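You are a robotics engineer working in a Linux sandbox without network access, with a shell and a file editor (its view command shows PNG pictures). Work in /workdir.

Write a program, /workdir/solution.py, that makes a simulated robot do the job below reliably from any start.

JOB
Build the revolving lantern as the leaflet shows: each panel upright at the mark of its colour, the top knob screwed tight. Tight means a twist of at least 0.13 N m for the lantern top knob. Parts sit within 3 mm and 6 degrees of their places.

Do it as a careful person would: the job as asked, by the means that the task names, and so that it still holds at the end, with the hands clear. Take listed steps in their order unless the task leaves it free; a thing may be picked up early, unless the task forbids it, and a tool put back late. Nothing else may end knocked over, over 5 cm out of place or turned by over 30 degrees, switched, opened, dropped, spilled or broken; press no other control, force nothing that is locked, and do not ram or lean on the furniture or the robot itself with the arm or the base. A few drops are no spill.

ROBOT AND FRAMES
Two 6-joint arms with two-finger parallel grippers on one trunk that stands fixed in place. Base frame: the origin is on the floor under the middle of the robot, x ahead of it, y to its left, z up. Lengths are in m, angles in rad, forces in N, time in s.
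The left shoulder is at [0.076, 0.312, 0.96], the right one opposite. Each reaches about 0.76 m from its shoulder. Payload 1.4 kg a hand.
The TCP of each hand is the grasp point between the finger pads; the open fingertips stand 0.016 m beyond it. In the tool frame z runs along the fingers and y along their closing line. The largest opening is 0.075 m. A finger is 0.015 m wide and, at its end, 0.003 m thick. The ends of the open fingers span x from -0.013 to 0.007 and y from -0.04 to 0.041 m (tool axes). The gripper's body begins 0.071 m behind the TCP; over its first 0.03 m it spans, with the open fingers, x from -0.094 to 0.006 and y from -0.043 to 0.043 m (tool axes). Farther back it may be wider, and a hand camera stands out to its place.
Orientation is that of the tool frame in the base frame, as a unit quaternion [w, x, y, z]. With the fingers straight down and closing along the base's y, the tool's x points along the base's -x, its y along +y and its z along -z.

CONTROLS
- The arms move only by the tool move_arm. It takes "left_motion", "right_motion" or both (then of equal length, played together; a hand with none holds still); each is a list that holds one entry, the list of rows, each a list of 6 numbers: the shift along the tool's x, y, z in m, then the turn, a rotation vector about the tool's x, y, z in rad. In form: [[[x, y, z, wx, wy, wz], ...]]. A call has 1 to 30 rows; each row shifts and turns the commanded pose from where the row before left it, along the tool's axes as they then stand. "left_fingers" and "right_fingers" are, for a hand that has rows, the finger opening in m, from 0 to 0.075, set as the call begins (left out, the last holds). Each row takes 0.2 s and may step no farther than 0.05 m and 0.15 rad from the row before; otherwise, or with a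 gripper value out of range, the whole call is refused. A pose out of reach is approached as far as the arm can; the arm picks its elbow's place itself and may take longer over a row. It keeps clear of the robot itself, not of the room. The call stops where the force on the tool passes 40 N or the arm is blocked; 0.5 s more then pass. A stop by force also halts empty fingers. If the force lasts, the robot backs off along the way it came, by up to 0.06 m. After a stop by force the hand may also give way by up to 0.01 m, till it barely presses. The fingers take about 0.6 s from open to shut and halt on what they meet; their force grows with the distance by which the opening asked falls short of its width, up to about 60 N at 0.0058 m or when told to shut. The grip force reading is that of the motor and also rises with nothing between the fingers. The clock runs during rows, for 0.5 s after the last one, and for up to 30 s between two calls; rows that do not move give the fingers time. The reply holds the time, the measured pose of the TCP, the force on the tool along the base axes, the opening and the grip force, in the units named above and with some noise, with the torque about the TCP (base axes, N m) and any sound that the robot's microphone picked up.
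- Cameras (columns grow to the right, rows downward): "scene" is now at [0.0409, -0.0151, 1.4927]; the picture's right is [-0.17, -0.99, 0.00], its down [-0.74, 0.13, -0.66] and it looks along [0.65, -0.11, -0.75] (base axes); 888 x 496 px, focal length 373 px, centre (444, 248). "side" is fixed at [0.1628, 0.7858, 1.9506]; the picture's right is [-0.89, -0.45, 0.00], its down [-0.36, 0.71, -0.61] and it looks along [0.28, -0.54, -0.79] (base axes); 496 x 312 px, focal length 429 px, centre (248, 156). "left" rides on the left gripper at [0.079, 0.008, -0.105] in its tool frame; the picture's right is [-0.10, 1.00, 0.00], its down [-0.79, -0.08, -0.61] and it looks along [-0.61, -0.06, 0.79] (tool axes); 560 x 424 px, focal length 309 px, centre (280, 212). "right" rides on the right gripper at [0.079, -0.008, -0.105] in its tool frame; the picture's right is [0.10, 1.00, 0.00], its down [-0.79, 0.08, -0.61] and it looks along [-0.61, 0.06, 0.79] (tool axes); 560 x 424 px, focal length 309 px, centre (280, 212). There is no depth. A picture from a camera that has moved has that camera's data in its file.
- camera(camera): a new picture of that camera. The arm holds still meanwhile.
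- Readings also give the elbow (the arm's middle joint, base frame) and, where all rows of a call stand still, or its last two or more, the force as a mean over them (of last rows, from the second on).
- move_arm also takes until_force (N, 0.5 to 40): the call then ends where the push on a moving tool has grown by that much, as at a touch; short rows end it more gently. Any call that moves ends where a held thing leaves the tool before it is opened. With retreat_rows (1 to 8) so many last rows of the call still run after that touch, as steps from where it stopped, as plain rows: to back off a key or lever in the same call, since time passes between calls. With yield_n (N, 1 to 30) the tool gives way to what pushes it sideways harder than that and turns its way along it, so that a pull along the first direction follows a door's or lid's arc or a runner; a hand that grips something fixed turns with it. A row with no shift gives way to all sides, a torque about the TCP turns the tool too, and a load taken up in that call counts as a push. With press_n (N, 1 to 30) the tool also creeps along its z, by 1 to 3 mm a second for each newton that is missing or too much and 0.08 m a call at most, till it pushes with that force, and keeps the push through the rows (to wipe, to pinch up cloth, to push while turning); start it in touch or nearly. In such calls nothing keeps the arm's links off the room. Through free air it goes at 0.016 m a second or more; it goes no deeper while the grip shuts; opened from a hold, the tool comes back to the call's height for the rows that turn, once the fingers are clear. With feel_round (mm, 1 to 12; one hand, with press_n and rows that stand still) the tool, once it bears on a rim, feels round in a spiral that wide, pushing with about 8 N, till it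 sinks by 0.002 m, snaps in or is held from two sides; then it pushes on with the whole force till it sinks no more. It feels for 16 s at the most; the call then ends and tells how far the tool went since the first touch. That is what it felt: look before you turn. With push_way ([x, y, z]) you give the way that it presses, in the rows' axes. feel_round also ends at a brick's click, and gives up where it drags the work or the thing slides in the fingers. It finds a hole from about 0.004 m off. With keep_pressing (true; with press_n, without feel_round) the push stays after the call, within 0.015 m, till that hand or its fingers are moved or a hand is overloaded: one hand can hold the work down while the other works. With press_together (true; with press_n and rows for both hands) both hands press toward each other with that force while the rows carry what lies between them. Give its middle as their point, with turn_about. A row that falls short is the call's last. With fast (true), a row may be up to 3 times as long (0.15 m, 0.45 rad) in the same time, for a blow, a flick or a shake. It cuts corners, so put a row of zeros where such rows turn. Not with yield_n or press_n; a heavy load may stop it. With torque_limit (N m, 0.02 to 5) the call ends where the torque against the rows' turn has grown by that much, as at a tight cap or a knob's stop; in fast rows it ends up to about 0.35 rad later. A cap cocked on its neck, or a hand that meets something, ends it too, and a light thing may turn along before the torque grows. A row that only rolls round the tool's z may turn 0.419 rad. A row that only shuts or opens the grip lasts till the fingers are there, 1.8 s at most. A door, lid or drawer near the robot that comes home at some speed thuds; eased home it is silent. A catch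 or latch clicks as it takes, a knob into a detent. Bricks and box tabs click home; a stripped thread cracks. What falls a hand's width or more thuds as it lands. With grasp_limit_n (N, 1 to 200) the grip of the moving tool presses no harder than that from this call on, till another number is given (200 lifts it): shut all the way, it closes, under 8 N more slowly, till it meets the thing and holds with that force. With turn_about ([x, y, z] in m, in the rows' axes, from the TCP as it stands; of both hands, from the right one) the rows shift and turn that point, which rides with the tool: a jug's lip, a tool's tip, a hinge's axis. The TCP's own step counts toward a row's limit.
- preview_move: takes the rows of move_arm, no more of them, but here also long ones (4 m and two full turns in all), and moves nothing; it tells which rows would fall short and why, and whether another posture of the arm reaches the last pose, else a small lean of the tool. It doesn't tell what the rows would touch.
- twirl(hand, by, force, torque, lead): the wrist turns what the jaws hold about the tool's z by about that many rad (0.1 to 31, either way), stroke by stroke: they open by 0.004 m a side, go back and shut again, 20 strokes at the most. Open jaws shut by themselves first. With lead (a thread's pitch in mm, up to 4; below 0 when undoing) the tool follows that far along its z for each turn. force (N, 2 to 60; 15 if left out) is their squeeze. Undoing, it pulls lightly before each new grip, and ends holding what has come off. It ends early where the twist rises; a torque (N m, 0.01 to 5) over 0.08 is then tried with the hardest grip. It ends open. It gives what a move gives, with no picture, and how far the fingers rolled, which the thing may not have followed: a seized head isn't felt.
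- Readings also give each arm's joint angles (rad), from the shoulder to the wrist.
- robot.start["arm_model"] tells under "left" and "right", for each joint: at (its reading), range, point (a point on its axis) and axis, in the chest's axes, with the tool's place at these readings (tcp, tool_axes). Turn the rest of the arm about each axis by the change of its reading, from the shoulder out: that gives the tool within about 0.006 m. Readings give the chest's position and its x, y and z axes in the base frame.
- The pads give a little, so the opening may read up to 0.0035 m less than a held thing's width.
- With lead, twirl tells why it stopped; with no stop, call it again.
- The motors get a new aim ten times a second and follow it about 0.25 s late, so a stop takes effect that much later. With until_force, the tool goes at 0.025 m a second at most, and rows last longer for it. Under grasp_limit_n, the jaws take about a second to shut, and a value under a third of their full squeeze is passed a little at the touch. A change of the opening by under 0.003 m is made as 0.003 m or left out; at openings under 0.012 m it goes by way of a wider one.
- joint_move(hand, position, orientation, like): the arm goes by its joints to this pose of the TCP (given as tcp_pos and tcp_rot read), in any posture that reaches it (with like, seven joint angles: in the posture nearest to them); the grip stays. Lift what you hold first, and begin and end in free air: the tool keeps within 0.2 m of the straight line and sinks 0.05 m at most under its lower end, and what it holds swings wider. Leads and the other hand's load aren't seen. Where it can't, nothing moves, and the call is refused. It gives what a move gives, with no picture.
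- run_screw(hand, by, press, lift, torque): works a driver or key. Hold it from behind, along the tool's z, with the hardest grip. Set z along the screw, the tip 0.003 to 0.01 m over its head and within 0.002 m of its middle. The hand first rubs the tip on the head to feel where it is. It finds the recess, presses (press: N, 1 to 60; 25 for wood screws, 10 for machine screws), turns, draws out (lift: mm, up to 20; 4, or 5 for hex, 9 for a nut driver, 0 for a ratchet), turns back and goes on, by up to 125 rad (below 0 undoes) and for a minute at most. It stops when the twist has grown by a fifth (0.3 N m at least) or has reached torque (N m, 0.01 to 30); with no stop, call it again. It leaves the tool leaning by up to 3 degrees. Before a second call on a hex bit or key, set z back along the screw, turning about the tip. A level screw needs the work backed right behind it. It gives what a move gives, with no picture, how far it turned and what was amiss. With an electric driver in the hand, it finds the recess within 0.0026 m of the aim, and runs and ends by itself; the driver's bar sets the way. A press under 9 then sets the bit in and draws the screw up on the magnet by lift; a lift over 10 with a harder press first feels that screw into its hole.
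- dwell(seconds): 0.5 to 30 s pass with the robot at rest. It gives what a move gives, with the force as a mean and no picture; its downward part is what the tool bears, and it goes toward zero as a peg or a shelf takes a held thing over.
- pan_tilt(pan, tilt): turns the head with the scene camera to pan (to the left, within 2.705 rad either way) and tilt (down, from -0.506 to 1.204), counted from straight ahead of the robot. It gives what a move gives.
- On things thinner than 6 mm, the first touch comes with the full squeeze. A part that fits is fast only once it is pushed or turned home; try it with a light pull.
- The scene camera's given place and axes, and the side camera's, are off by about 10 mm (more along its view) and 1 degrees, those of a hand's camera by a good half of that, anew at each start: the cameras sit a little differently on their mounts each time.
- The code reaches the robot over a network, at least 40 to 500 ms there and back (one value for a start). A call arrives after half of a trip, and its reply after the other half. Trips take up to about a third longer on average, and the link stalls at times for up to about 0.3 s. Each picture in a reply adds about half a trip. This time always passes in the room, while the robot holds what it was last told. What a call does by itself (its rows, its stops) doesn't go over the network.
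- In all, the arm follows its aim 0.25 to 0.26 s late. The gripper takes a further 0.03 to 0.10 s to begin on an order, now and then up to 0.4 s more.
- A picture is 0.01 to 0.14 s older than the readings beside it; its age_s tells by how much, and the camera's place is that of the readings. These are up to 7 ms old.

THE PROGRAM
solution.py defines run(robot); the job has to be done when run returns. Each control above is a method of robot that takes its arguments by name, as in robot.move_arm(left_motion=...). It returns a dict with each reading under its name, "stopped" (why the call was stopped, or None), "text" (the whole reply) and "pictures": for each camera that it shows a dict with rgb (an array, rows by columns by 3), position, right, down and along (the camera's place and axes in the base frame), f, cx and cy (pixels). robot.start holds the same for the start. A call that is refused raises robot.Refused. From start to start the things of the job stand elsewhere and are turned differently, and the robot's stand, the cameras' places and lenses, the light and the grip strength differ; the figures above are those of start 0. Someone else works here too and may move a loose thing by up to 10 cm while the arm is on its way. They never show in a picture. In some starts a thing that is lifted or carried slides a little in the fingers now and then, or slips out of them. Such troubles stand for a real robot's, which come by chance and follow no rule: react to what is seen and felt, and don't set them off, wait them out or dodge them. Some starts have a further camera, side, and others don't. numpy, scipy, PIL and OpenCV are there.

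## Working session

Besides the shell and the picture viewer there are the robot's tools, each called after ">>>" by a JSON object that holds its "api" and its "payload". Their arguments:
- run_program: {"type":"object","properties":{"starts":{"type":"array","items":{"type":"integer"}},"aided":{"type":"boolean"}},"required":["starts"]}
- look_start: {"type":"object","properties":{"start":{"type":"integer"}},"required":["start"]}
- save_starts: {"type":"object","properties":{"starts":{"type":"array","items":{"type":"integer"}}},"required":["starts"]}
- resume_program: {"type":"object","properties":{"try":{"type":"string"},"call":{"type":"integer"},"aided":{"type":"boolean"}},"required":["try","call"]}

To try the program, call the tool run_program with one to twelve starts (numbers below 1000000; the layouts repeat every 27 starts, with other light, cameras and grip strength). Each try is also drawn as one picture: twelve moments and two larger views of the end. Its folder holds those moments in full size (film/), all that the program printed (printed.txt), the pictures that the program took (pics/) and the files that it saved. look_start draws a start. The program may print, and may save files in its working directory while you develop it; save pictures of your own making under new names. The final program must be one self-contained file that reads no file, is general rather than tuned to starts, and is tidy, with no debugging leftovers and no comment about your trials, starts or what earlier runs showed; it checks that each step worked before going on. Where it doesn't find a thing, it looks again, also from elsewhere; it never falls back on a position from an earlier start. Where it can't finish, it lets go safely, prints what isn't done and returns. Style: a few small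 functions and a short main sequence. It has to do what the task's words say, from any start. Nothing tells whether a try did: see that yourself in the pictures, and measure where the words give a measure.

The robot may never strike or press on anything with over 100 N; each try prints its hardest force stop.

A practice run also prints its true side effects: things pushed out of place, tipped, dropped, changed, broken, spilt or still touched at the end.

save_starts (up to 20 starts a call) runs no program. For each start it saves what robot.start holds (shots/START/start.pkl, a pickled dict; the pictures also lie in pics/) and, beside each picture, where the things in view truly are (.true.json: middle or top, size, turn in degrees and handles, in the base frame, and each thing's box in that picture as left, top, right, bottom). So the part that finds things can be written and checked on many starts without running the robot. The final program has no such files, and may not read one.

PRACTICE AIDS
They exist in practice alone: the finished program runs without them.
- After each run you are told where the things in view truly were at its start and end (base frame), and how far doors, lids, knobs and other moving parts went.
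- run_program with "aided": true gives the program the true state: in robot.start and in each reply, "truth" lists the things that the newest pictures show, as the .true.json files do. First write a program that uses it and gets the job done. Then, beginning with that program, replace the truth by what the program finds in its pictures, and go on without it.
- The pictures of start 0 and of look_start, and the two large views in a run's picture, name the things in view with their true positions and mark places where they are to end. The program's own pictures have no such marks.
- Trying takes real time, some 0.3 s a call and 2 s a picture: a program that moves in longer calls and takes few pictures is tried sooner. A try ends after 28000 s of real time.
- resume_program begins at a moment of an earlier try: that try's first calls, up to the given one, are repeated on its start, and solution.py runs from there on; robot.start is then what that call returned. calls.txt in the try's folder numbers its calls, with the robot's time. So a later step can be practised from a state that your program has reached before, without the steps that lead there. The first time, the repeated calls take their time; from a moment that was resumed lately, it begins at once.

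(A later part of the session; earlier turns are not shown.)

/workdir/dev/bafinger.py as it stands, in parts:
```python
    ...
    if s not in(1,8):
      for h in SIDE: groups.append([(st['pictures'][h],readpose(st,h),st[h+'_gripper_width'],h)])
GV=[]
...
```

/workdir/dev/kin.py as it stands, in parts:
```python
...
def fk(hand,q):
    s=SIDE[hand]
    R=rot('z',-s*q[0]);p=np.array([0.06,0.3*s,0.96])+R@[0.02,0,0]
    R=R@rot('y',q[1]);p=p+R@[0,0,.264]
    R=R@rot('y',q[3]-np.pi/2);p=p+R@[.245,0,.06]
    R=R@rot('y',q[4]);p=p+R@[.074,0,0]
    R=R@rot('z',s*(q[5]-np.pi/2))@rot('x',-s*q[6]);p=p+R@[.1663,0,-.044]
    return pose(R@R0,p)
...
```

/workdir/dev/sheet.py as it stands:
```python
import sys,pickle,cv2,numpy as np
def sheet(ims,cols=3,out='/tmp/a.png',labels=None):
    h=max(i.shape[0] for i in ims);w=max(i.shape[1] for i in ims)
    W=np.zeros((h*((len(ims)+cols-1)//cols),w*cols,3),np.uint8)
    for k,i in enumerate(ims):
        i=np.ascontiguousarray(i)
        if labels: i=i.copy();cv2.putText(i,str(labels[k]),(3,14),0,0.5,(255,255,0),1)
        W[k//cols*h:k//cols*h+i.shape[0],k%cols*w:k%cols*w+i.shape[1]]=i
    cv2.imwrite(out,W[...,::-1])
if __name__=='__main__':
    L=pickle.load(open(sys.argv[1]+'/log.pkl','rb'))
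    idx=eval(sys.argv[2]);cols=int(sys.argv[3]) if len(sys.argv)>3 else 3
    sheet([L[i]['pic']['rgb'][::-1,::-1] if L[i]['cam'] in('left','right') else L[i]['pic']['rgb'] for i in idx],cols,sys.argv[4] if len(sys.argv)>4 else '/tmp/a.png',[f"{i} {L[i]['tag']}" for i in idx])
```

View /tmp/a.png

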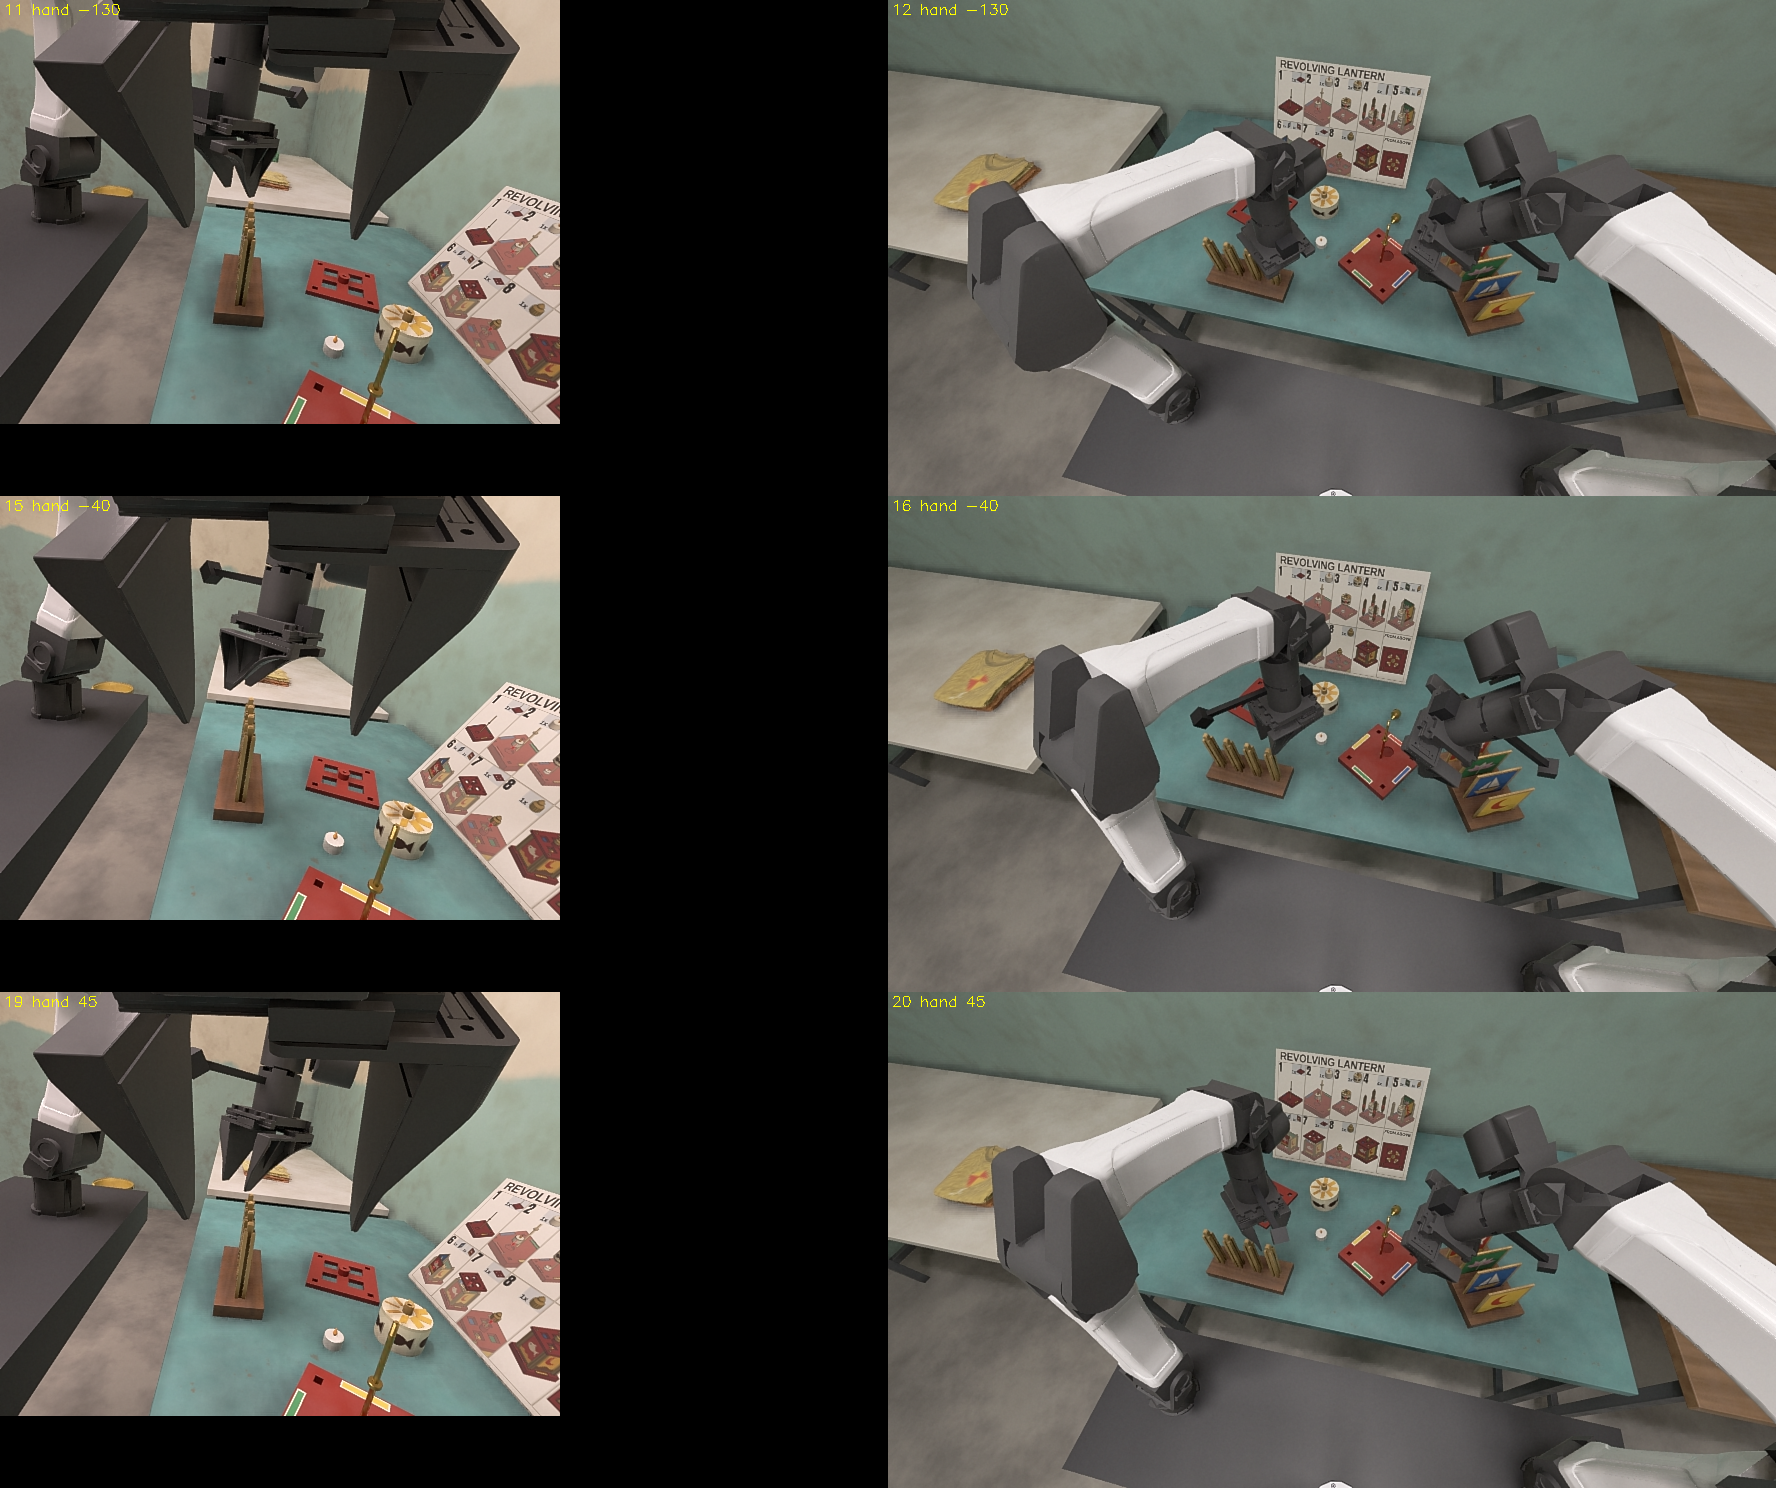

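```bash
cd /workdir; mkdir -p old; cp -r src old/src_v0; cp -r dev old/dev_v0
cat > src/p1_geometry.py <<'EOF'
import itertools

import cv2
import numpy as np
from scipy.spatial import ConvexHull, cKDTree
from scipy.spatial.transform import Rotation

MM = 0.001
DEG = np.pi / 180
UP = np.array([0.0, 0.0, 1.0])
TABLE = 0.74
SIDE = {"left": 1, "right": -1}


class Trouble(Exception):
    """A step did not work out."""


# ---------------------------------------------------------------- frames

def turn(vector):
    return Rotation.from_rotvec(vector).as_matrix()


def rx(a):
    return turn(np.multiply.outer(a, [1, 0, 0]))


def ry(a):
    return turn(np.multiply.outer(a, [0, 1, 0]))


def rz(a):
    return turn(np.multiply.outer(a, UP))


def frame(R=np.eye(3), p=(0, 0, 0)):
    """A 4 x 4 pose, or a stack of them."""
    T = np.zeros(np.broadcast_shapes(np.shape(R)[:-2], np.shape(p)[:-1]) + (4, 4))
    T[..., :3, :3], T[..., :3, 3], T[..., 3, 3] = R, p, 1
    return T


def inverse(T):
    return np.linalg.inv(T)


def apply(T, points):
    points = np.asarray(points)
    return points @ T[..., :3, :3].swapaxes(-1, -2) + (T[..., None, :3, 3] if points.ndim > 1 else T[..., :3, 3])


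def shifted(T, by):
    return frame(T[..., :3, :3], T[..., :3, 3] + by)


def nudge(d):
    """The frame that a shift and a rotation vector lead to."""
    return frame(turn(d[..., 3:]), d[..., :3])


def gap(A, B):
    """The shift and the rotation vector from frame A to frame B, in A's axes."""
    D = inverse(A) @ B
    return np.concatenate([D[..., :3, 3], Rotation.from_matrix(D[..., :3, :3]).as_rotvec()], -1)


def norm(v):
    return np.linalg.norm(v, axis=-1)


def unit(v):
    return v / (norm(v)[..., None] + 1e-12)


def heading(v):
    return np.arctan2(v[..., 1], v[..., 0])


def wrap(a, period=2 * np.pi):
    return (a + period / 2) % period - period / 2


def lean(T):
    """How far the frame's z axis is from upright."""
    return np.arccos(np.clip(T[..., 2, 2], -1, 1))


def upright(T):
    """The frame turned the shortest way so that its z axis points up."""
    return frame(turn(unit(np.cross(T[:3, 2], UP)) * lean(T)) @ T[:3, :3], T[:3, 3])


def degrees(*span):
    return np.arange(*span) * DEG


EOF
cat > src/p2_shapes.py <<'EOF'
# ---------------------------------------------------------------- shapes

MATERIALS = ["table", "red", "wood", "block", "brass", "white", "yellow", "green", "blue", "grey", "other"]
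M = {name: i for i, name in enumerate(MATERIALS)}


def box(material, *levels, at=(0, 0)):
    """A convex stack of rectangles: levels are (z, half width, half depth) in mm."""
    return material, np.array([(at[0] + i * a, at[1] + j * b, z)
                               for z, a, b in levels for i in (-1, 1) for j in (-1, 1)]) * MM


def lathe(material, *levels, at=(0, 0), sides=24):
    """A convex stack of circles: levels are (z, radius) in mm."""
    angles = np.arange(sides) * 2 * np.pi / sides
    return material, np.array([(at[0] + 1.005 * r * np.cos(a), at[1] + 1.005 * r * np.sin(a), z)
                               for z, r in levels for a in angles]) * MM


def patch(material, z, a, b, at=(0, 0)):
    """A flat mark or the mouth of a hole."""
    return box(material, (z, a, b), (z + 0.04, a, b), at=at)


def disc(z, r, at=(0, 0)):
    """The mouth of a round hole."""
    return lathe("other", (z, r), (z + 0.04, r), at=at)


def quarter(solid, k):
    return solid[0], solid[1] @ rz(k * np.pi / 2).T


def edge_points(hull, spacing):
    """Along each edge: points, with the edge's way, the normals of its two faces, their spacing and sharpness."""
    thick = (hull.max_bound - hull.min_bound).min() > 0.5 * MM
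    for i, neighbours in enumerate(hull.neighbors):
        for corner, j in enumerate(neighbours):
            m, n = hull.equations[i, :3], hull.equations[j, :3]
            a, b = hull.points[np.delete(hull.simplices[i], corner)]
            length = norm(b - a)
            if i < j and m @ n < 0.9999 and length > 0.3 * MM:
                count = max(1, round(length / spacing))
                for t in (np.arange(count) + 0.5) / count:
                    yield np.r_[a + t * (b - a), (b - a) / length, m, n, length / count, thick and m @ n < 0.5]


def skin_points(hulls, spacing):
    """Points all over the hulls' faces, their corners first."""
    points = [hull.points[hull.vertices] for hull in hulls]
    for a, b, c in np.vstack([hull.points[hull.simplices] for hull in hulls]):
        steps = np.linspace(0, 1, int(2 * max(norm(b - a), norm(c - a), norm(c - b)) / spacing) + 2)
        points.append(np.array([a + u * (b - a) + v * (c - a) for u in steps for v in steps if u + v < 1.001]))
    points = np.vstack(points)
    return points[np.unique(np.round(points / spacing), axis=0, return_index=True)[1]]


class Shape:
    """Convex solids, with points on their edges for fitting and on their faces for keeping clear."""

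    def __init__(self, solids, spacing=2.5 * MM, skin=5 * MM):
        hulls = [ConvexHull(points) for _, points in solids]
        faces = [np.unique(h.equations.round(7), axis=0) for h in hulls]
        most = max(map(len, faces))
        self.solids = solids
        self.planes = np.array([np.vstack([f] + [f[:1]] * (most - len(f))) for f in faces])
        self.material = np.array([M[name] for name, _ in solids])
        self.centres = np.array([(h.min_bound + h.max_bound) / 2 for h in hulls])
        self.radii = np.array([norm(h.points - c).max() for h, c in zip(hulls, self.centres)])
        self.corners = np.vstack([points for _, points in solids])
        self.middle = (self.corners.min(0) + self.corners.max(0)) / 2
        self.skin = skin_points(hulls, skin)
        rows = np.array([row for hull in hulls for row in edge_points(hull, spacing)])
        self.points, self.tangents, self.sides = rows[:, :3], rows[:, 3:6], rows[:, 6:12].reshape(-1, 2, 3)
        self.length, self.sharp = rows[:, 12], rows[:, 13] > 0

    def cast(self, origin, rays):
        """How far each unit ray goes till it meets the shape, and the material there."""
        to = self.centres - origin
        along = rays @ to.T
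        i, k = np.nonzero((to ** 2).sum(1) - along ** 2 < self.radii ** 2)
        depth = np.full(along.shape, np.inf)
        rate = np.einsum("npk,nk->np", self.planes[k, :, :3], rays[i]) + 1e-12
        t = -(self.planes @ np.r_[origin, 1])[k] / rate
        enter, leave = np.where(rate < 0, t, -np.inf).max(1), np.where(rate > 0, t, np.inf).min(1)
        depth[i, k] = np.where((enter < leave) & (enter > 0), enter, np.inf)
        return depth.min(1), self.material[depth.argmin(1)]


class Body:
    """A shape at a place. It moves with its parent, if it has one."""

    def __init__(self, name, shape, local=np.eye(4), parent=None):
        self.name, self.shape, self.local, self.parent, self.children = name, shape, local, None, []
        self.attach(parent)
        self.local = local

    @property
    def pose(self):
        return self.parent.pose @ self.local if self.parent else self.local

    @pose.setter
    def pose(self, T):
        self.local = inverse(self.parent.pose) @ T if self.parent else T

    @property
    def middle(self):
        return apply(self.pose, self.shape.middle)

    def attach(self, parent):
        T = self.pose
        if self.parent:
            self.parent.children.remove(self)
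        if parent:
            parent.children.append(self)
        self.parent, self.pose = parent, T

    def family(self):
        return [self] + [body for child in self.children for body in child.family()]

    def cast(self, origin, rays):
        T = self.pose
        return self.shape.cast((origin - T[:3, 3]) @ T[:3, :3], rays @ T[:3, :3])


def cast(bodies, origin, rays):
    """Per ray: the distance to the nearest body, its material and its number (-1 for none)."""
    depth, material, owner = np.full(len(rays), np.inf), np.full(len(rays), M["other"]), np.full(len(rays), -1)
    for number, body in enumerate(bodies):
        d, m = body.cast(origin, rays)
        nearer = d < depth
        depth[nearer], material[nearer], owner[nearer] = d[nearer], m[nearer], number
    return depth, material, owner


def skin(bodies):
    return np.vstack([apply(body.pose, body.shape.skin) for body in bodies] + [np.zeros((0, 3))])


EOF
cat > src/p3_parts.py <<'EOF'
# ---------------------------------------------------------------- the kit and the arm (mm; z = 0 at a part's foot)

MARKS = {"yellow": 0, "green": 1, "blue": 2, "red": 3}


def base_shape():
    solids = [box("red", (0, 76, 76), (22, 76, 76)), disc(22, 16, (0, -26)),
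              lathe("brass", (22, 2.9), (178, 2.9), (179.5, 1.8)), lathe("brass", (106.6, 6.9), (109.8, 6.9))]
    for colour, k in MARKS.items():
        flats = (patch("other", 22, 5.3, 5.3, (56, 56)), patch("white", 22, 5.9, 30.1, (68, 0)),
                 patch(colour, 22.1, 3.9, 28.1, (68, 0)))
        solids += [quarter(flat, k) for flat in flats]
    return Shape(solids, 4 * MM, 4 * MM)


def roof_shape():
    holes = (patch("other", 9, 5.6, 5.6, (56, 56)), patch("other", 9, 16, 16, (28, 28)))
    return Shape([box("red", (0, 73, 73), (9, 73, 73)), lathe("red", (9, 11.9), (24, 11.9)), disc(24, 3.6)]
                 + [quarter(hole, k) for hole in holes for k in range(4)], 4 * MM)


def post_shape():
    rail = "wood", np.vstack([box("wood", (19, 3.1, 3.1), (129, 3.1, 3.1), at=(5.9, 5.9))[1],
                              box("wood", (15, 2.9, 2.9), (133, 2.9, 2.9), at=(6.1, 6.1))[1]])
    core = box("wood", (0, 3.3, 3.3), (2.5, 4.95, 4.95), (145.5, 4.95, 4.95), (148, 3.3, 3.3))
    return Shape([core] + [quarter(rail, k) for k in range(4)], skin=4 * MM)


def panel_shape(colour):
    faces = [box(colour, (6.3, 44.2, 0.02), (112.7, 44.2, 0.02), at=(0, side * 2.07)) for side in (-1, 1)]
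    return Shape([box("wood", (0, 50.5, 2.05), (119, 50.5, 2.05))] + faces, 3 * MM)


def finger_shape(side):
    a, b, c = (6.08, 2.36, 16), (5.35, -0.1, 16), (-4.87, -0.1, 16.2)
    d, e, f = (7.0, 6.77, -12.32), (-14.6, -0.2, 5.4), (7.0, 0.3, -12.32)
    root = [(7.95, 20.69, -48), (-60.48, 2.38, -48), (7.95, 3, -48)]
    return Shape([("grey", np.array(points) * [1, side, 1] * MM) for points in ([a, b, c, d, e, f], [d, e, f] + root)],
                 1 * MM, 4 * MM)


def palm_shape(side):
    return Shape([box("grey", (-101, 50, 44), (-70, 50, 44), at=(-44, 0)),
                  box("grey", (-70, 48, 30), (-56, 48, 30), at=(-42, 0)),
                  lathe("grey", (-200, 36), (-101, 32), at=(-44, 0), sides=8),
                  box("grey", (-121, 42, 5), (-109, 42, 5), at=(28, 6 * side)),
                  box("grey", (-128, 14, 14), (-104, 14, 14), at=(84, 8 * side))], 20 * MM, 8 * MM)


def link_shape(material, length, half_width):
    return Shape([box(material, (-40, half_width, half_width), (length + 40, half_width, half_width))], 0.1, 18 * MM)


SHAPES = {
    "base": base_shape(), "roof": roof_shape(), "post": post_shape(),
    "light": Shape([lathe("white", (0, 15), (17, 15)), lathe("brass", (17, 2), (22, 3.6), (31, 0.6))], 2 * MM, 4 * MM),
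    "drum": Shape([lathe("white", (0, 40), (52, 40)), lathe("wood", (52, 7.9), (68, 7.9))], 3 * MM),
    "knob": Shape([lathe("brass", (0, 11), (2, 12.6), (15.7, 12.6), (20.5, 6.6)),
                   lathe("brass", (20.5, 6.6), (24.7, 7.7), (33, 0.8))], 1.5 * MM, 3 * MM),
    "stand": Shape([box("block", (0, 100, 40), (24, 100, 40))], 5 * MM, 6 * MM),
    "rack": Shape([box("block", (0, 65, 100), (26, 65, 100))], 5 * MM, 6 * MM),
    **{colour: panel_shape(colour) for colour in [*MARKS, "other"]},
}
FINGERS = {side: finger_shape(side) for side in (1, -1)}
KNUCKLE = Shape([box("grey", (-70, 48, 12), (-48, 48, 12), at=(-41, 0))], 20 * MM, 8 * MM)
LINKS = [link_shape("white", 264, 40), link_shape("white", 252, 36), link_shape("grey", 70, 48)]


EOF
cat > src/p4_vision.py <<'EOF'
# ---------------------------------------------------------------- seeing

# Per material: mean and spread of log red/green, log blue/green and log brightness, against the table's.
TINTS = {
    "table": ([0.01, 0.0, -0.1], [0.05, 0.035, 0.3]),
    "red": ([0.92, -0.08, -0.35], [0.19, 0.05, 0.35]),
    "wood": ([0.43, -0.38, -0.35], [0.05, 0.07, 0.45]),
    "block": ([0.51, -0.19, -0.4], [0.05, 0.05, 0.3]),
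    "brass": ([0.35, -0.54, -0.45], [0.12, 0.09, 0.35]),
    "white": ([0.28, -0.07, 0.2], [0.06, 0.06, 0.25]),
    "yellow": ([0.44, -0.72, -0.05], [0.06, 0.11, 0.3]),
    "green": ([-0.2, -0.31, -0.5], [0.14, 0.07, 0.35]),
    "blue": ([-0.12, 0.34, -0.4], [0.12, 0.1, 0.35]),
    "grey": ([0.25, -0.02, -0.85], [0.06, 0.045, 0.3]),
    "other": ([0.4, -0.1, -0.3], [0.6, 0.5, 1.2]),
}
GOLDEN = [M["wood"], M["brass"], M["yellow"]]


def likeness(tint):
    """Per material, how much each pixel looks like it."""
    looks = []
    for mean, spread in TINTS.values():
        d2 = (((tint - np.float32(mean)) / np.float32(spread)) ** 2).sum(-1)
        looks.append((1 + d2 / 8) ** -5.5 / np.prod(spread))
    looks = np.array(looks, np.float32)
    looks /= looks.sum(0)
    wood, brass, yellow = looks[GOLDEN]
    looks[GOLDEN] = wood + 0.7 * brass, brass + 0.7 * (wood + yellow), yellow + 0.7 * brass
    return looks


def sample(image, pixels):
    """The image's values at these places; the middle of its first pixel is (0.5, 0.5)."""
    xy = (pixels.reshape(len(pixels), -1, 2) - 0.5).astype(np.float32)
    values = cv2.remap(image, xy, None, cv2.INTER_LINEAR, borderMode=cv2.BORDER_REPLICATE)
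    return values.reshape(pixels.shape[:-1] + image.shape[2:])


def camera_pose(picture):
    axes = np.array([picture["right"], picture["down"], picture["along"]]).T
    return frame(Rotation.from_matrix(axes).as_matrix(), picture["position"])


class View:
    """A picture, the place of its camera and how much each pixel looks like each material."""

    def __init__(self, picture, pose, earlier_tint=None):
        self.image, self.pose = picture["rgb"].astype(np.float32), pose
        self.f, self.centre = picture["f"], np.array([picture["cx"], picture["cy"]])
        self.size = np.array(self.image.shape[1::-1])
        logs = np.log(cv2.GaussianBlur(self.image, (0, 0), 0.6) + 10)
        tint = np.dstack([logs[..., 0] - logs[..., 1], logs[..., 2] - logs[..., 1], logs.mean(2)])
        self.table_tint = self.find_table_tint(tint, earlier_tint)
        self.looks = likeness(tint - self.table_tint)

    def find_table_tint(self, tint, earlier):
        pixels = np.mgrid[4:self.size[0]:8, 4:self.size[1]:8].reshape(2, -1).T
        spots = self.on_level(pixels, TABLE)
        values = tint[pixels[:, 1], pixels[:, 0]][(np.abs(spots[:, :2] - [0.55, 0]) < [0.3, 0.55]).all(1)]
        teal = values[(values[:, 0] < -0.08) & (np.abs(values[:, 1]) < 0.22) & (values[:, 2] > 4)]
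        if len(teal) < 100 and earlier is not None:
            return earlier
        return np.median(teal, axis=0) if len(teal) else np.array([-0.26, 0, 4.95])

    @property
    def eye(self):
        return self.pose[:3, 3]

    def project(self, points):
        local = (points - self.eye) @ self.pose[:3, :3]
        return local[..., :2] / np.maximum(local[..., 2:], 0.01) * self.f + self.centre

    def rays(self, pixels):
        return unit(np.c_[(pixels - self.centre) / self.f, np.ones(len(pixels))]) @ self.pose[:3, :3].T

    def on_level(self, pixels, height):
        rays = self.rays(pixels)
        return self.eye + rays * ((height - self.eye[2]) / np.minimum(rays[:, 2:], -1e-3))

    def inside(self, pixels, border=3):
        return ((pixels > border) & (pixels < self.size - border)).all(-1)

    def unexplained(self, bodies):
        """The looks, less what these bodies account for."""
        looks = self.looks.copy()
        for body in bodies:
            for material, points in body.shape.solids:
                points = apply(body.pose, points)
                if ((points - self.eye) @ self.pose[:3, 2]).min() > 0.02:
                    outline = cv2.convexHull(self.project(points).round().astype(np.int32))
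                    for m in GOLDEN if M[material] in GOLDEN else [M[material]]:
                        cv2.fillConvexPoly(looks[m], outline, 0)
                        cv2.polylines(looks[m], [outline], True, 0, 3)
        return looks

    def read(self, looks, points, materials):
        """How much the places of these points look like their materials; nothing outside the picture."""
        pixels = self.project(points)
        x, y = np.moveaxis(np.clip(pixels, 0, self.size - 1).astype(int), -1, 0)
        return looks[materials, y, x] * self.inside(pixels, 0)

    def stencil(self, bodies, others=(), across=16):
        """A grid of points over the bodies as they would show: points, materials, which are on them and which beside."""
        pixels = np.clip(self.project(np.vstack([apply(b.pose, b.shape.corners) for b in bodies])),
                         -self.size, 2 * self.size)
        low, high = pixels.min(0), pixels.max(0)
        step = max(np.sqrt(np.prod(high - low)) / across, 1)
        grid = np.mgrid[low[0] - 1.5 * step:high[0] + 2 * step:step, low[1] - 1.5 * step:high[1] + 2 * step:step]
        rays = self.rays(grid.reshape(2, -1).T)
        depth, material, owner = cast([*bodies, *others], self.eye, rays)
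        on = (owner >= 0) & (owner < len(bodies))
        beside = cv2.dilate(on.reshape(grid.shape[1:]).astype(np.uint8), np.ones((3, 3))).ravel().astype(bool) & ~on
        depth[beside] = np.median(depth[on]) if on.any() else 1
        keep = on | beside
        return self.eye + rays[keep] * depth[keep, None], material[keep], on[keep], beside[keep]

    def agreement(self, bodies, others, materials=MATERIALS[:-1]):
        """How much the picture looks like the bodies where it should show these materials, and at how many points."""
        points, material, on, _ = self.stencil(bodies, others, across=60)
        use = on & np.isin(material, [M[name] for name in materials]) & self.inside(self.project(points))
        return self.read(self.looks, points[use], material[use]).sum() / max(use.sum(), 1), use.sum()


class Outline:
    """The points of the bodies' edges that a view should show, and the materials on their two sides."""

    def __init__(self, view, bodies, others, creases=False):
        rows = []
        for body in bodies:
            shape, T = body.shape, body.pose
            facing = np.einsum("nsk,nk->ns", shape.sides, apply(inverse(T), view.eye) - shape.points) > 0
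            use = (facing[:, 0] != facing[:, 1]) | facing.all(1) & shape.sharp & creases
            rows.append(np.c_[apply(T, shape.points[use]), shape.tangents[use] @ T[:3, :3].T, shape.length[use]])
        rows = np.vstack(rows)
        rows = rows[view.inside(view.project(rows[:, :3])) & ((rows[:, :3] - view.eye) @ view.pose[:3, 2] > 0.02)]
        points, pixels = rows[:, :3], view.project(rows[:, :3])
        along = view.project(points + rows[:, 3:6] * rows[:, 6:]) - pixels
        normals = unit(along)[:, ::-1] * [1, -1]
        rays = view.rays(np.vstack([pixels, pixels - 1.2 * normals, pixels + 1.2 * normals]))
        depth, material, owner = (a.reshape(3, -1) for a in cast(bodies + others, view.eye, rays))
        distance = norm(points - view.eye)
        own = (owner[1:] >= 0) & (owner[1:] < len(bodies))
        clear = (depth[0] > distance - 1 * MM) & (own | (depth[1:] > distance - 1 * MM)).all(0)
        keep = clear & own.any(0) & (creases | (material[1] != material[2]))
        self.view, self.points, self.pixels, self.normals = view, points[keep], pixels[keep], normals[keep]
        self.material, self.own = material[1:, keep], own[:, keep] & (material[1:, keep] != M["other"])
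        self.weight = np.minimum(norm(along[keep]) / 4, 1) * np.where(self.material[0] == self.material[1], 0.3, 1)

    def measure(self, reach):
        """Score each place across each edge point: is an edge there, with the right materials beside it?"""
        steps = np.arange(-reach - 2, reach + 2.1, 0.5)
        lines = self.pixels[:, None] + self.normals[:, None] * steps[:, None]
        tangents = self.normals[:, None, ::-1] * [1, -1]
        colours = sum(sample(self.view.image, lines + t * tangents) for t in (-1.2, 0, 1.2)) / 3
        change = norm(colours[:, 5:-3] - colours[:, 3:-5])
        step = np.zeros(change.shape)
        for side in (0, 1):
            for material in np.unique(self.material[side, self.own[side]]):
                rows = self.own[side] & (self.material[side] == material)
                look = sample(self.view.looks[material], lines[rows])
                near = np.maximum(*((look[:, :-8], look[:, 2:-6]), (look[:, 8:], look[:, 6:-2]))[side])
                far = (look[:, 8:], look[:, :-8])[side]
                behind = self.material[1 - side, rows, None]
                contrast = np.where(behind == material, far, 1 - np.where(behind == M["other"], 0.6, 0.85) * far)
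                step[rows] += near * contrast / self.own[:, rows].sum(0)[:, None]
        peak = np.pad((change[:, 1:-1] >= change[:, :-2]) & (change[:, 1:-1] > change[:, 2:]), ((0, 0), (1, 1)))
        before, after = np.roll(change, 1, 1), np.roll(change, -1, 1)
        self.offsets = steps[4:-4] + peak * 0.25 * (after - before) / (2 * change - before - after + 1e-6)
        self.scores = peak * step * change / (change + 12)

    def motion(self, pivot):
        """How far each point moves across its edge, in pixels, as the bodies shift and turn about the pivot frame."""
        local = apply(inverse(self.view.pose), self.points)
        slope = np.c_[self.normals, -(self.normals * local[:, :2]).sum(1) / local[:, 2]] * self.view.f / local[:, 2:]
        slope = slope @ self.view.pose[:3, :3].T @ pivot[:3, :3]
        return np.c_[slope, np.cross(apply(inverse(pivot), self.points), slope)]


def fit(views, bodies, world, pivot, spread, reaches=(12, 5, 2.5, 2)):
    """Move the bodies, as one, onto their edges in the views; the rest of the world may hide them.

    spread is how far they may be off along and about the pivot frame's axes, in mm and degrees. Returns the share
    of the edges that were found, their number, and the information matrix of the result.
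    """
    start, prior = pivot, np.diag((np.asarray(spread) * np.repeat([MM, DEG], 3)) ** -2)
    others = [body for body in world if body not in bodies]
    share, count, information = 0.0, 0.0, np.zeros((6, 6))
    for reach in reaches:
        outlines = [o for o in (Outline(v, bodies, others, creases=reach <= 2) for v in views) if len(o.points)]
        if not outlines:
            return 0.0, 0.0, information
        for outline in outlines:
            outline.measure(reach)
        J = np.vstack([o.motion(pivot) for o in outlines])
        offsets, scores, weight = (np.concatenate([getattr(o, name) for o in outlines])
                                   for name in ("offsets", "scores", "weight"))
        so_far, d = gap(start, pivot), np.zeros(6)
        for width in np.geomspace(reach * 0.6, max(reach * 0.12, 0.5), 8):
            vote = scores ** 2 * np.exp(-0.5 * ((offsets - (J @ d)[:, None]) / width) ** 2)
            w = weight * vote.sum(1) / (vote.sum(1) + 0.05) / max(width, 0.7) ** 2
            aim = (vote * offsets).sum(1) / (vote.sum(1) + 1e-9)
            information = J.T @ (J * w[:, None])
            d = np.linalg.solve(information + prior, J.T @ (w * aim) - prior @ so_far)
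        count = (weight * ((scores > 0.15) & (np.abs(offsets - (J @ d)[:, None]) < 1)).any(1)).sum()
        share = count / weight.sum()
        move = pivot @ nudge(d) @ inverse(pivot)
        pivot = move @ pivot
        for body in bodies:
            if body.parent not in bodies:
                body.pose = move @ body.pose
    return share, count, information


def resting(shape, R, spot, level=TABLE):
    """The pose of a shape that lies so turned on a level, with its middle over the spot."""
    return frame(R, np.r_[spot[:2] - (R @ shape.middle)[:2], level - (shape.corners @ R[2]).min()])


def likely_poses(view, body, looks, turns, low, high):
    """Where on the table, between two corners, the picture looks like the body: scores and poses, best first."""
    size = np.sort(np.ptp(body.shape.corners, axis=0))[1]
    main, found = body.shape.material[0], []
    step = np.clip(size / 10, 2.5 * MM, 10 * MM)
    spots = np.mgrid[low[0]:high[0]:step, low[1]:high[1]:step].reshape(2, -1).T
    spots = np.c_[spots, np.full(len(spots), TABLE + min(size / 2, 12 * MM))]
    blur = max(view.f * size / norm(spots.mean(0) - view.eye) / 6, 0.5)
    seen = cv2.GaussianBlur(looks[list(set(body.shape.material) - {M["other"]})].sum(0), (0, 0), blur)
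    spots = spots[view.read(seen[None], spots, 0) > 0.15]
    tiles = np.round(spots[:, :2] / (0.2 * (view.eye[2] - TABLE)))
    for tile in np.unique(tiles, axis=0):
        near = spots[(tiles == tile).all(1)] * [1, 1, 0]
        for R in turns:
            body.pose = resting(body.shape, R, near.mean(0))
            points, material, on, beside = view.stencil(body.family())
            solid = on & (material != M["other"])
            weight = solid / max(solid.sum(), 1) - 0.7 * beside / max(beside.sum(), 1)
            scores = view.read(looks, points + (near - near.mean(0))[:, None], np.where(solid, material, main)) @ weight
            found.append((scores.max(), resting(body.shape, R, near[scores.argmax()])))
    return sorted(found, key=lambda item: -item[0])


def search(view, body, world, turns, low, high):
    """Put the body where the view shows it best, and tell how well it fits there, from 0 to 1."""
    before, tried, best = body.pose, [], (0, body.pose)
    looks = view.unexplained([other for other in world if other not in body.family()])
    for score, pose in likely_poses(view, body, looks, turns, low, high):
        if score < 0.1 or len(tried) == 4:
            break
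        if all(norm(pose[:3, 3] - other[:3, 3]) > 0.015 or norm(gap(pose, other)[3:]) > 20 * DEG for other in tried):
            tried.append(pose)
            body.pose = pose
            share, _, _ = fit([view], body.family(), world, frame(p=body.middle), (15, 15, 1, 0.5, 0.5, 15))
            best = max(best, (np.sqrt(share * score), body.pose), key=lambda item: item[0])
    body.pose = best[1] if best[0] else before
    return best[0]


EOF
cat > dev/lib.py <<'EOF'
import glob,sys,pickle,json,time
for _f in sorted(glob.glob('/workdir/src/p*.py')): exec(compile(open(_f).read(),_f,'exec'))
from sheet import sheet
np.set_printoptions(precision=4,suppress=True,linewidth=170)
def draw(view,bodies,others=[],S=1,flip=True,box=None,creases=True):
    im=cv2.resize(view.image.astype(np.uint8),None,fx=S,fy=S,interpolation=cv2.INTER_CUBIC)
    for b in bodies:
        o=Outline(view,[b],[x for x in bodies+others if x is not b],creases)
        for p in o.pixels:
            x,y=(p*S).astype(int);im[y:y+1+(S>2),x:x+1+(S>2)]=(255,0,255)
    if box is not None:
        x,y,w=[int(v*S) for v in box];im=im[max(y,0):y+w,max(x,0):x+w]
    return np.ascontiguousarray(im[::-1,::-1] if flip else im)
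PAL=np.array([(90,160,160),(200,30,30),(170,130,70),(110,60,40),(255,160,0),(255,255,255),(255,255,0),(0,200,0),(0,0,255),(60,60,60),(255,0,255)],np.uint8)
def classes(view,flip=True):
    im=PAL[view.looks.argmax(0)];return np.ascontiguousarray(im[::-1,::-1] if flip else im)
NAMES={'lantern base':'base','battery tea light':'light','paper fish drum':'drum','grooved post':'post','carp panel':'red','moon panel':'yellow','lotus panel':'green','boat panel':'blue','lantern roof':'roof','lantern top knob':'knob','slotted block':'rack','post block':'stand'}
def truth_bodies(s):
    T={}
    for f in glob.glob(f'/workdir/shots/{s%27}/pics/*.true.json')+glob.glob(f'/workdir/shots/{s%27+27}/pics/*.true.json'):
        for t in json.load(open(f))['things']: T[(t['name'],tuple(t['centre']))]=t
    out=[]
    for (n,c),t in sorted(T.items()):
        R=rz(t['yaw']*DEG);n=NAMES[n]
        if n=='knob': R=R@ry(-np.pi/2)
        out.append(Body(n,SHAPES[n],frame(R,np.array(c)-R@SHAPES[n].middle)))
    return out
EOF
time python3 -c "
import sys;sys.path.insert(0,'dev')
from lib import *
print({k:len(s.skin) for k,s in SHAPES.items()},len(FINGERS[1].skin),len(KNUCKLE.skin),len(palm_shape(1).skin),[len(l.skin) for l in LINKS])"
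```

```text
{'base': 4133, 'roof': 2099, 'post': 666, 'light': 238, 'drum': 1095, 'knob': 370, 'stand': 1338, 'rack': 1946, 'yellow': 525, 'green': 525, 'blue': 525, 'red': 525, 'other': 525} 444 194 1212 [338, 322, 266]
real	0m3.816s
user	0m3.839s
sys	0m0.095s
```

```bash
cd /workdir; cat > src/p5_arm.py <<'EOF'
# ---------------------------------------------------------------- an arm

# Joints: swing, shoulder, elbow, wrist pitch, wrist swing, roll.
LOWEST = np.array([-2.2, -1.2, 0.42, -1.535, -1.535, -2.059])
HIGHEST = np.array([2.2, 2.05, 2.7, 1.535, 1.535, 2.059])
FOREARM, CRANK = np.hypot(0.245, 0.06), np.arctan2(0.06, 0.245)


def chain(root, q):
    """The frames of the upper arm, the forearm, the wrist and the tool at these joint angles."""
    swing, shoulder, elbow, pitch, side, roll = np.moveaxis(q, -1, 0)
    upper = frame(rz(swing), root) @ frame(ry(shoulder), (0.02, 0, 0))
    fore = upper @ frame(ry(elbow - CRANK), (0, 0, 0.264))
    wrist = fore @ frame(ry(pitch + CRANK), (0, 0, FOREARM))
    return upper, fore, wrist, wrist @ frame(rx(-side) @ rz(roll), (0, 0, 0.074)) @ frame(p=(0.044, 0, 0.1663))


def joints(root, T):
    """The joint angles for these poses of the tool. Out of reach, the elbow is straight."""
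    centre = apply(T, np.array([-0.044, 0, -0.1663])) - root
    swing = heading(centre)
    R = rz(-swing) @ T[..., :3, :3]
    pitch = np.arctan2(R[..., 0, 2], R[..., 2, 2]) % (2 * np.pi)
    out, high = norm(centre[..., :2]) - 0.02 - 0.074 * np.sin(pitch), centre[..., 2] - 0.074 * np.cos(pitch)
    bend = np.arccos(np.clip((out ** 2 + high ** 2 - 0.264 ** 2 - FOREARM ** 2) / (2 * 0.264 * FOREARM), -1, 1))
    shoulder = np.arctan2(out, high) - np.arctan2(FOREARM * np.sin(bend), 0.264 + FOREARM * np.cos(bend))
    return np.stack([swing, shoulder, bend + CRANK, pitch - shoulder - bend - CRANK,
                     np.arcsin(np.clip(R[..., 1, 2], -1, 1)), np.arctan2(R[..., 1, 0], R[..., 1, 1])], -1)


def rows_through(start, poses, step):
    """The rows that lead the commanded pose from start through the poses in straight lines."""
    rows = []
    for pose in poses:
        d = gap(start, pose)
        count = int(max(norm(d[:3]) / step, norm(d[3:]) / min(4 * step, 0.14))) + 1
        rows += [[*map(float, turn(-d[3:] * i / count) @ d[:3] / count), *map(float, d[3:] / count)]
                 for i in range(count)]
        start = pose
    return rows


class Arm:
    """One arm. Its poses are true ones: the readings are put right by the joints' offsets."""

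    def __init__(self, robot, name):
        self.robot, self.name, self.root = robot, name, np.array([0.06, 0.3 * SIDE[name], 0.96])
        self.offsets, self.trim = np.zeros(6), np.zeros(6)
        self.hand = Body("hand", palm_shape(SIDE[name]))
        self.fingers = [Body("finger", FINGERS[side], parent=self.hand) for side in (1, -1)]
        self.knuckles = [Body("knuckle", KNUCKLE, parent=self.hand) for _ in (1, -1)]
        self.links = [Body("link", shape) for shape in LINKS]
        self.held = None
        self.note(robot.start)
        self.aim = self.reading
        self.given_mount = inverse(self.reading) @ camera_pose(robot.start["pictures"][name])
        self.mount = self.given_mount

    @property
    def pose(self):
        return self.hand.pose

    def bodies(self):
        return self.hand.family() + self.links

    def note(self, reply):
        """Take in the readings of a reply."""
        swing, shoulder, _, elbow, pitch, side, roll = reply[f"{self.name}_joint angles"]
        s = SIDE[self.name]
        T = chain(self.root, np.array([-s * swing, shoulder, elbow, pitch, s * (side - np.pi / 2), -s * roll]))[-1]
        self.width = reply[f"{self.name}_gripper_width"]
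        self.stand_at(frame(T[:3, :3], reply[f"{self.name}_tcp_pos"]))

    def stand_at(self, reading):
        self.reading, self.q = reading, joints(self.root, reading) + self.offsets
        for body, T in zip(self.links + [self.hand], chain(self.root, self.q)):
            body.pose = T
        self.spread_fingers(self.width)

    def spread_fingers(self, width):
        for finger, knuckle, side in zip(self.fingers, self.knuckles, (1, -1)):
            finger.local = frame(p=(0, side * width / 2, 0))
            knuckle.local = frame(p=(0, side * (width / 2 + 0.012), 0))

    def leeway(self, T):
        """How far the joints are from their limits at these poses; below zero is out of reach."""
        q = joints(self.root, T) - self.offsets
        return np.minimum(q - LOWEST, HIGHEST - q).min(-1)

    def clearance(self, q, obstacles, limit=0.03, bodies=None):
        """How near the arm and what it holds come to the obstacles, the table and the trunk, at each row of angles."""
        frames, nearest = chain(self.root, q), np.full(len(q), limit)
        riders = [(body, frames[-1] @ inverse(self.pose) @ body.pose) for body in bodies or self.hand.family()]
        for body, T in riders + ([] if bodies else list(zip(self.links[1:], frames[1:]))):
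            corners, shape = apply(T, body.shape.corners), body.shape
            trunk = np.maximum(corners[..., 0] - 0.14, corners[..., 2] - 0.9)
            nearest = np.minimum(nearest, np.minimum(corners[..., 2] - TABLE, trunk).min(1))
            reach = norm(shape.corners - shape.middle).max() + limit
            near = np.isfinite(obstacles.query(apply(T, shape.middle), distance_upper_bound=reach)[0]) & (nearest > 0)
            if near.any():
                distance = obstacles.query(apply(T[near], shape.skin), distance_upper_bound=limit)[0].min(1)
                nearest[near] = np.minimum(nearest[near], distance)
        return nearest

    def between(self, a, b, step):
        """Joint angles from a to b, so close that no part of the hand goes much over step from one to the next."""
        ends = chain(self.root, np.array([a, b]))[-1]
        d = gap(*ends)
        return np.linspace(a, b, int(max(norm(d[:3]), 0.2 * norm(d[3:]), 0.15 * np.abs(b - a).max()) / step) + 2)

    def route(self, goal, obstacles, margin):
        """A short chain of joint angles from here to the goal pose that keeps clear of the obstacles, or None."""
        ends, random = np.array([self.q, joints(self.root, goal)]), np.random.default_rng(0)
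        room = self.clearance(ends, obstacles, margin)
        spread = random.uniform(0.05, 0.5, (300, 1)) * [0.6, 1, 1, 1, 0.5, 0.7]
        nodes = ends[0] + random.uniform(-0.3, 1.3, (300, 1)).clip(0, 1) * (ends[1] - ends[0])
        nodes += spread * (random.normal(size=(300, 6)) - [0, 0.8, 0, 0, 0, 0])
        nodes = nodes[(np.minimum(nodes - LOWEST, HIGHEST - nodes) > 0.07).all(1)]

        def free(a, b):
            q = self.between(a, b, 0.012)
            places = chain(self.root, np.vstack([ends, q]))[-1][:, :3, 3]
            allowed = (0.8 * room + 0.15 * norm(places[2:, None] - places[:2])).min(1)
            return (self.clearance(q, obstacles, margin) >= np.minimum(allowed, margin * 0.99)).all()

        if free(*ends):
            return list(ends)
        nodes = np.vstack([ends, nodes[self.clearance(nodes, obstacles, margin) >= margin][:90]])
        cost, checked = norm((nodes[:, None] - nodes) * [4, 4, 3, 2, 2, 1]) + 0.3, set()
        for _ in range(400):
            length, before = dijkstra(cost, indices=1, return_predecessors=True)
            if not np.isfinite(length[0]):
                break
            path = [0]
            while path[-1] != 1:
                path.append(before[path[-1]])
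            for i, j in zip(path, path[1:]):
                if (i, j) not in checked and not free(nodes[i], nodes[j]):
                    cost[i, j] = cost[j, i] = 0
                    break
                checked.add((i, j))
            else:
                return list(nodes[path])
        return None

    def follow(self, poses, step=0.03, fingers=None, rest=0, **options):
        """Lead the tool through the poses. Raises Trouble if it is stopped or loses what it holds."""
        aims = chain(self.root, joints(self.root, np.array(poses)) - self.offsets)[-1]
        aims = frame(turn(self.trim[3:]) @ aims[:, :3, :3], aims[:, :3, 3] + self.trim[:3])
        rows = rows_through(self.aim, aims, step) + [[0.0] * 6] * rest
        if fingers is not None:
            options[f"{self.name}_fingers"] = float(np.clip(fingers, 0, 0.075))
        for first in range(0, len(rows), 30):
            reply = self.robot.move_arm(**{f"{self.name}_motion": [rows[first:first + 30]]}, **options)
            self.note(reply)
            if reply["stopped"]:
                self.aim, self.trim = self.reading, np.zeros(6)
                raise Trouble(f"the {self.name} arm stopped: {reply['stopped']}")
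        self.aim, self.goal = aims[-1], poses[-1]

    def line(self, T, step=0.015, **options):
        """Go to the pose in a straight line."""
        self.follow([T], step, **options)

    def settle(self, T, within=0.6 * MM, height=2.5 * MM, step=0.015):
        """Go to the pose, and make up for what the soft joints lag."""
        for _ in range(4):
            self.line(T, step)
            miss = np.r_[T[:3, 3] - self.pose[:3, 3], self.pose[:3, :3] @ gap(self.pose, T)[3:]]
            lever = self.held.pose[:3, 3] - self.pose[:3, 3] if self.held else np.zeros(3)
            tip = miss[:3] + np.cross(miss[3:], lever)
            if norm(tip[:2]) < within and abs(tip[2]) < height:
                return
            self.trim = np.clip(self.trim + 0.8 * miss, *np.outer([-1, 1], np.repeat([0.012, 0.03], 3)))

    def set_fingers(self, width, force=200):
        reply = self.robot.move_arm(**{f"{self.name}_motion": [[[0.0] * 6]],
                                       f"{self.name}_fingers": float(np.clip(width, 0, 0.075))}, grasp_limit_n=force)
        self.note(reply)


EOF
sed -i 's/^from scipy.spatial import ConvexHull, cKDTree/from scipy.optimize import least_squares\nfrom scipy.sparse.csgraph import dijkstra\nfrom scipy.spatial import ConvexHull, cKDTree/' src/p1_geometry.py
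cat > /tmp/t.py <<'EOF'
import sys;sys.path.insert(0,'/workdir/dev')
from lib import *
import kin
class R: pass
r=R();r.start=pickle.load(open('/workdir/shots/3/start.pkl','rb'))
for h in SIDE:
    a=Arm(r,h);print(a.q,r.start[h+'_joint angles']);print(gap(kin.read(r.start,h),a.pose),a.given_mount)
q=np.random.uniform(LOWEST,HIGHEST,(2000,6))*[.5,.4,1,1,1,1]
T=chain(a.root,q)[-1];e=np.abs(joints(a.root,T)-q).max(1);print((e>1e-6).mean())
for qq,t in list(zip(q,T))[:3]:
    print(np.abs(kin.fk('right',[qq[0],qq[1],0,qq[2],qq[3],np.pi/2-qq[4],qq[5]])-t).max())
EOF
python3 /tmp/t.py
```

```text
[-0.3009  0.2643  1.5897  1.3009 -0.0038 -0.3029] [0.3, 0.265, 0.0, 1.588, 1.302, 1.567, 0.302]
[ 0.     -0.      0.     -0.0003 -0.0021 -0.002 ] [[-0.0993 -0.788  -0.6077  0.0789]
 [ 0.9951 -0.0787 -0.0606  0.0076]
 [-0.     -0.6107  0.7919 -0.1047]
 [ 0.      0.      0.      1.    ]]
[-0.4203  0.0978  1.803   1.2412 -0.0142 -0.4203] [-0.421, 0.098, 0.0, 1.803, 1.241, 1.585, -0.421]
[-0.     -0.      0.      0.0008  0.0002 -0.    ] [[ 0.0977 -0.787  -0.6092  0.0797]
 [ 0.9952  0.077   0.06   -0.0083]
 [-0.0003 -0.6122  0.7907 -0.1047]
 [ 0.      0.      0.      1.    ]]
0.092
3.3306690738754696e-16
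3.3306690738754696e-16
2.220446049250313e-16
```

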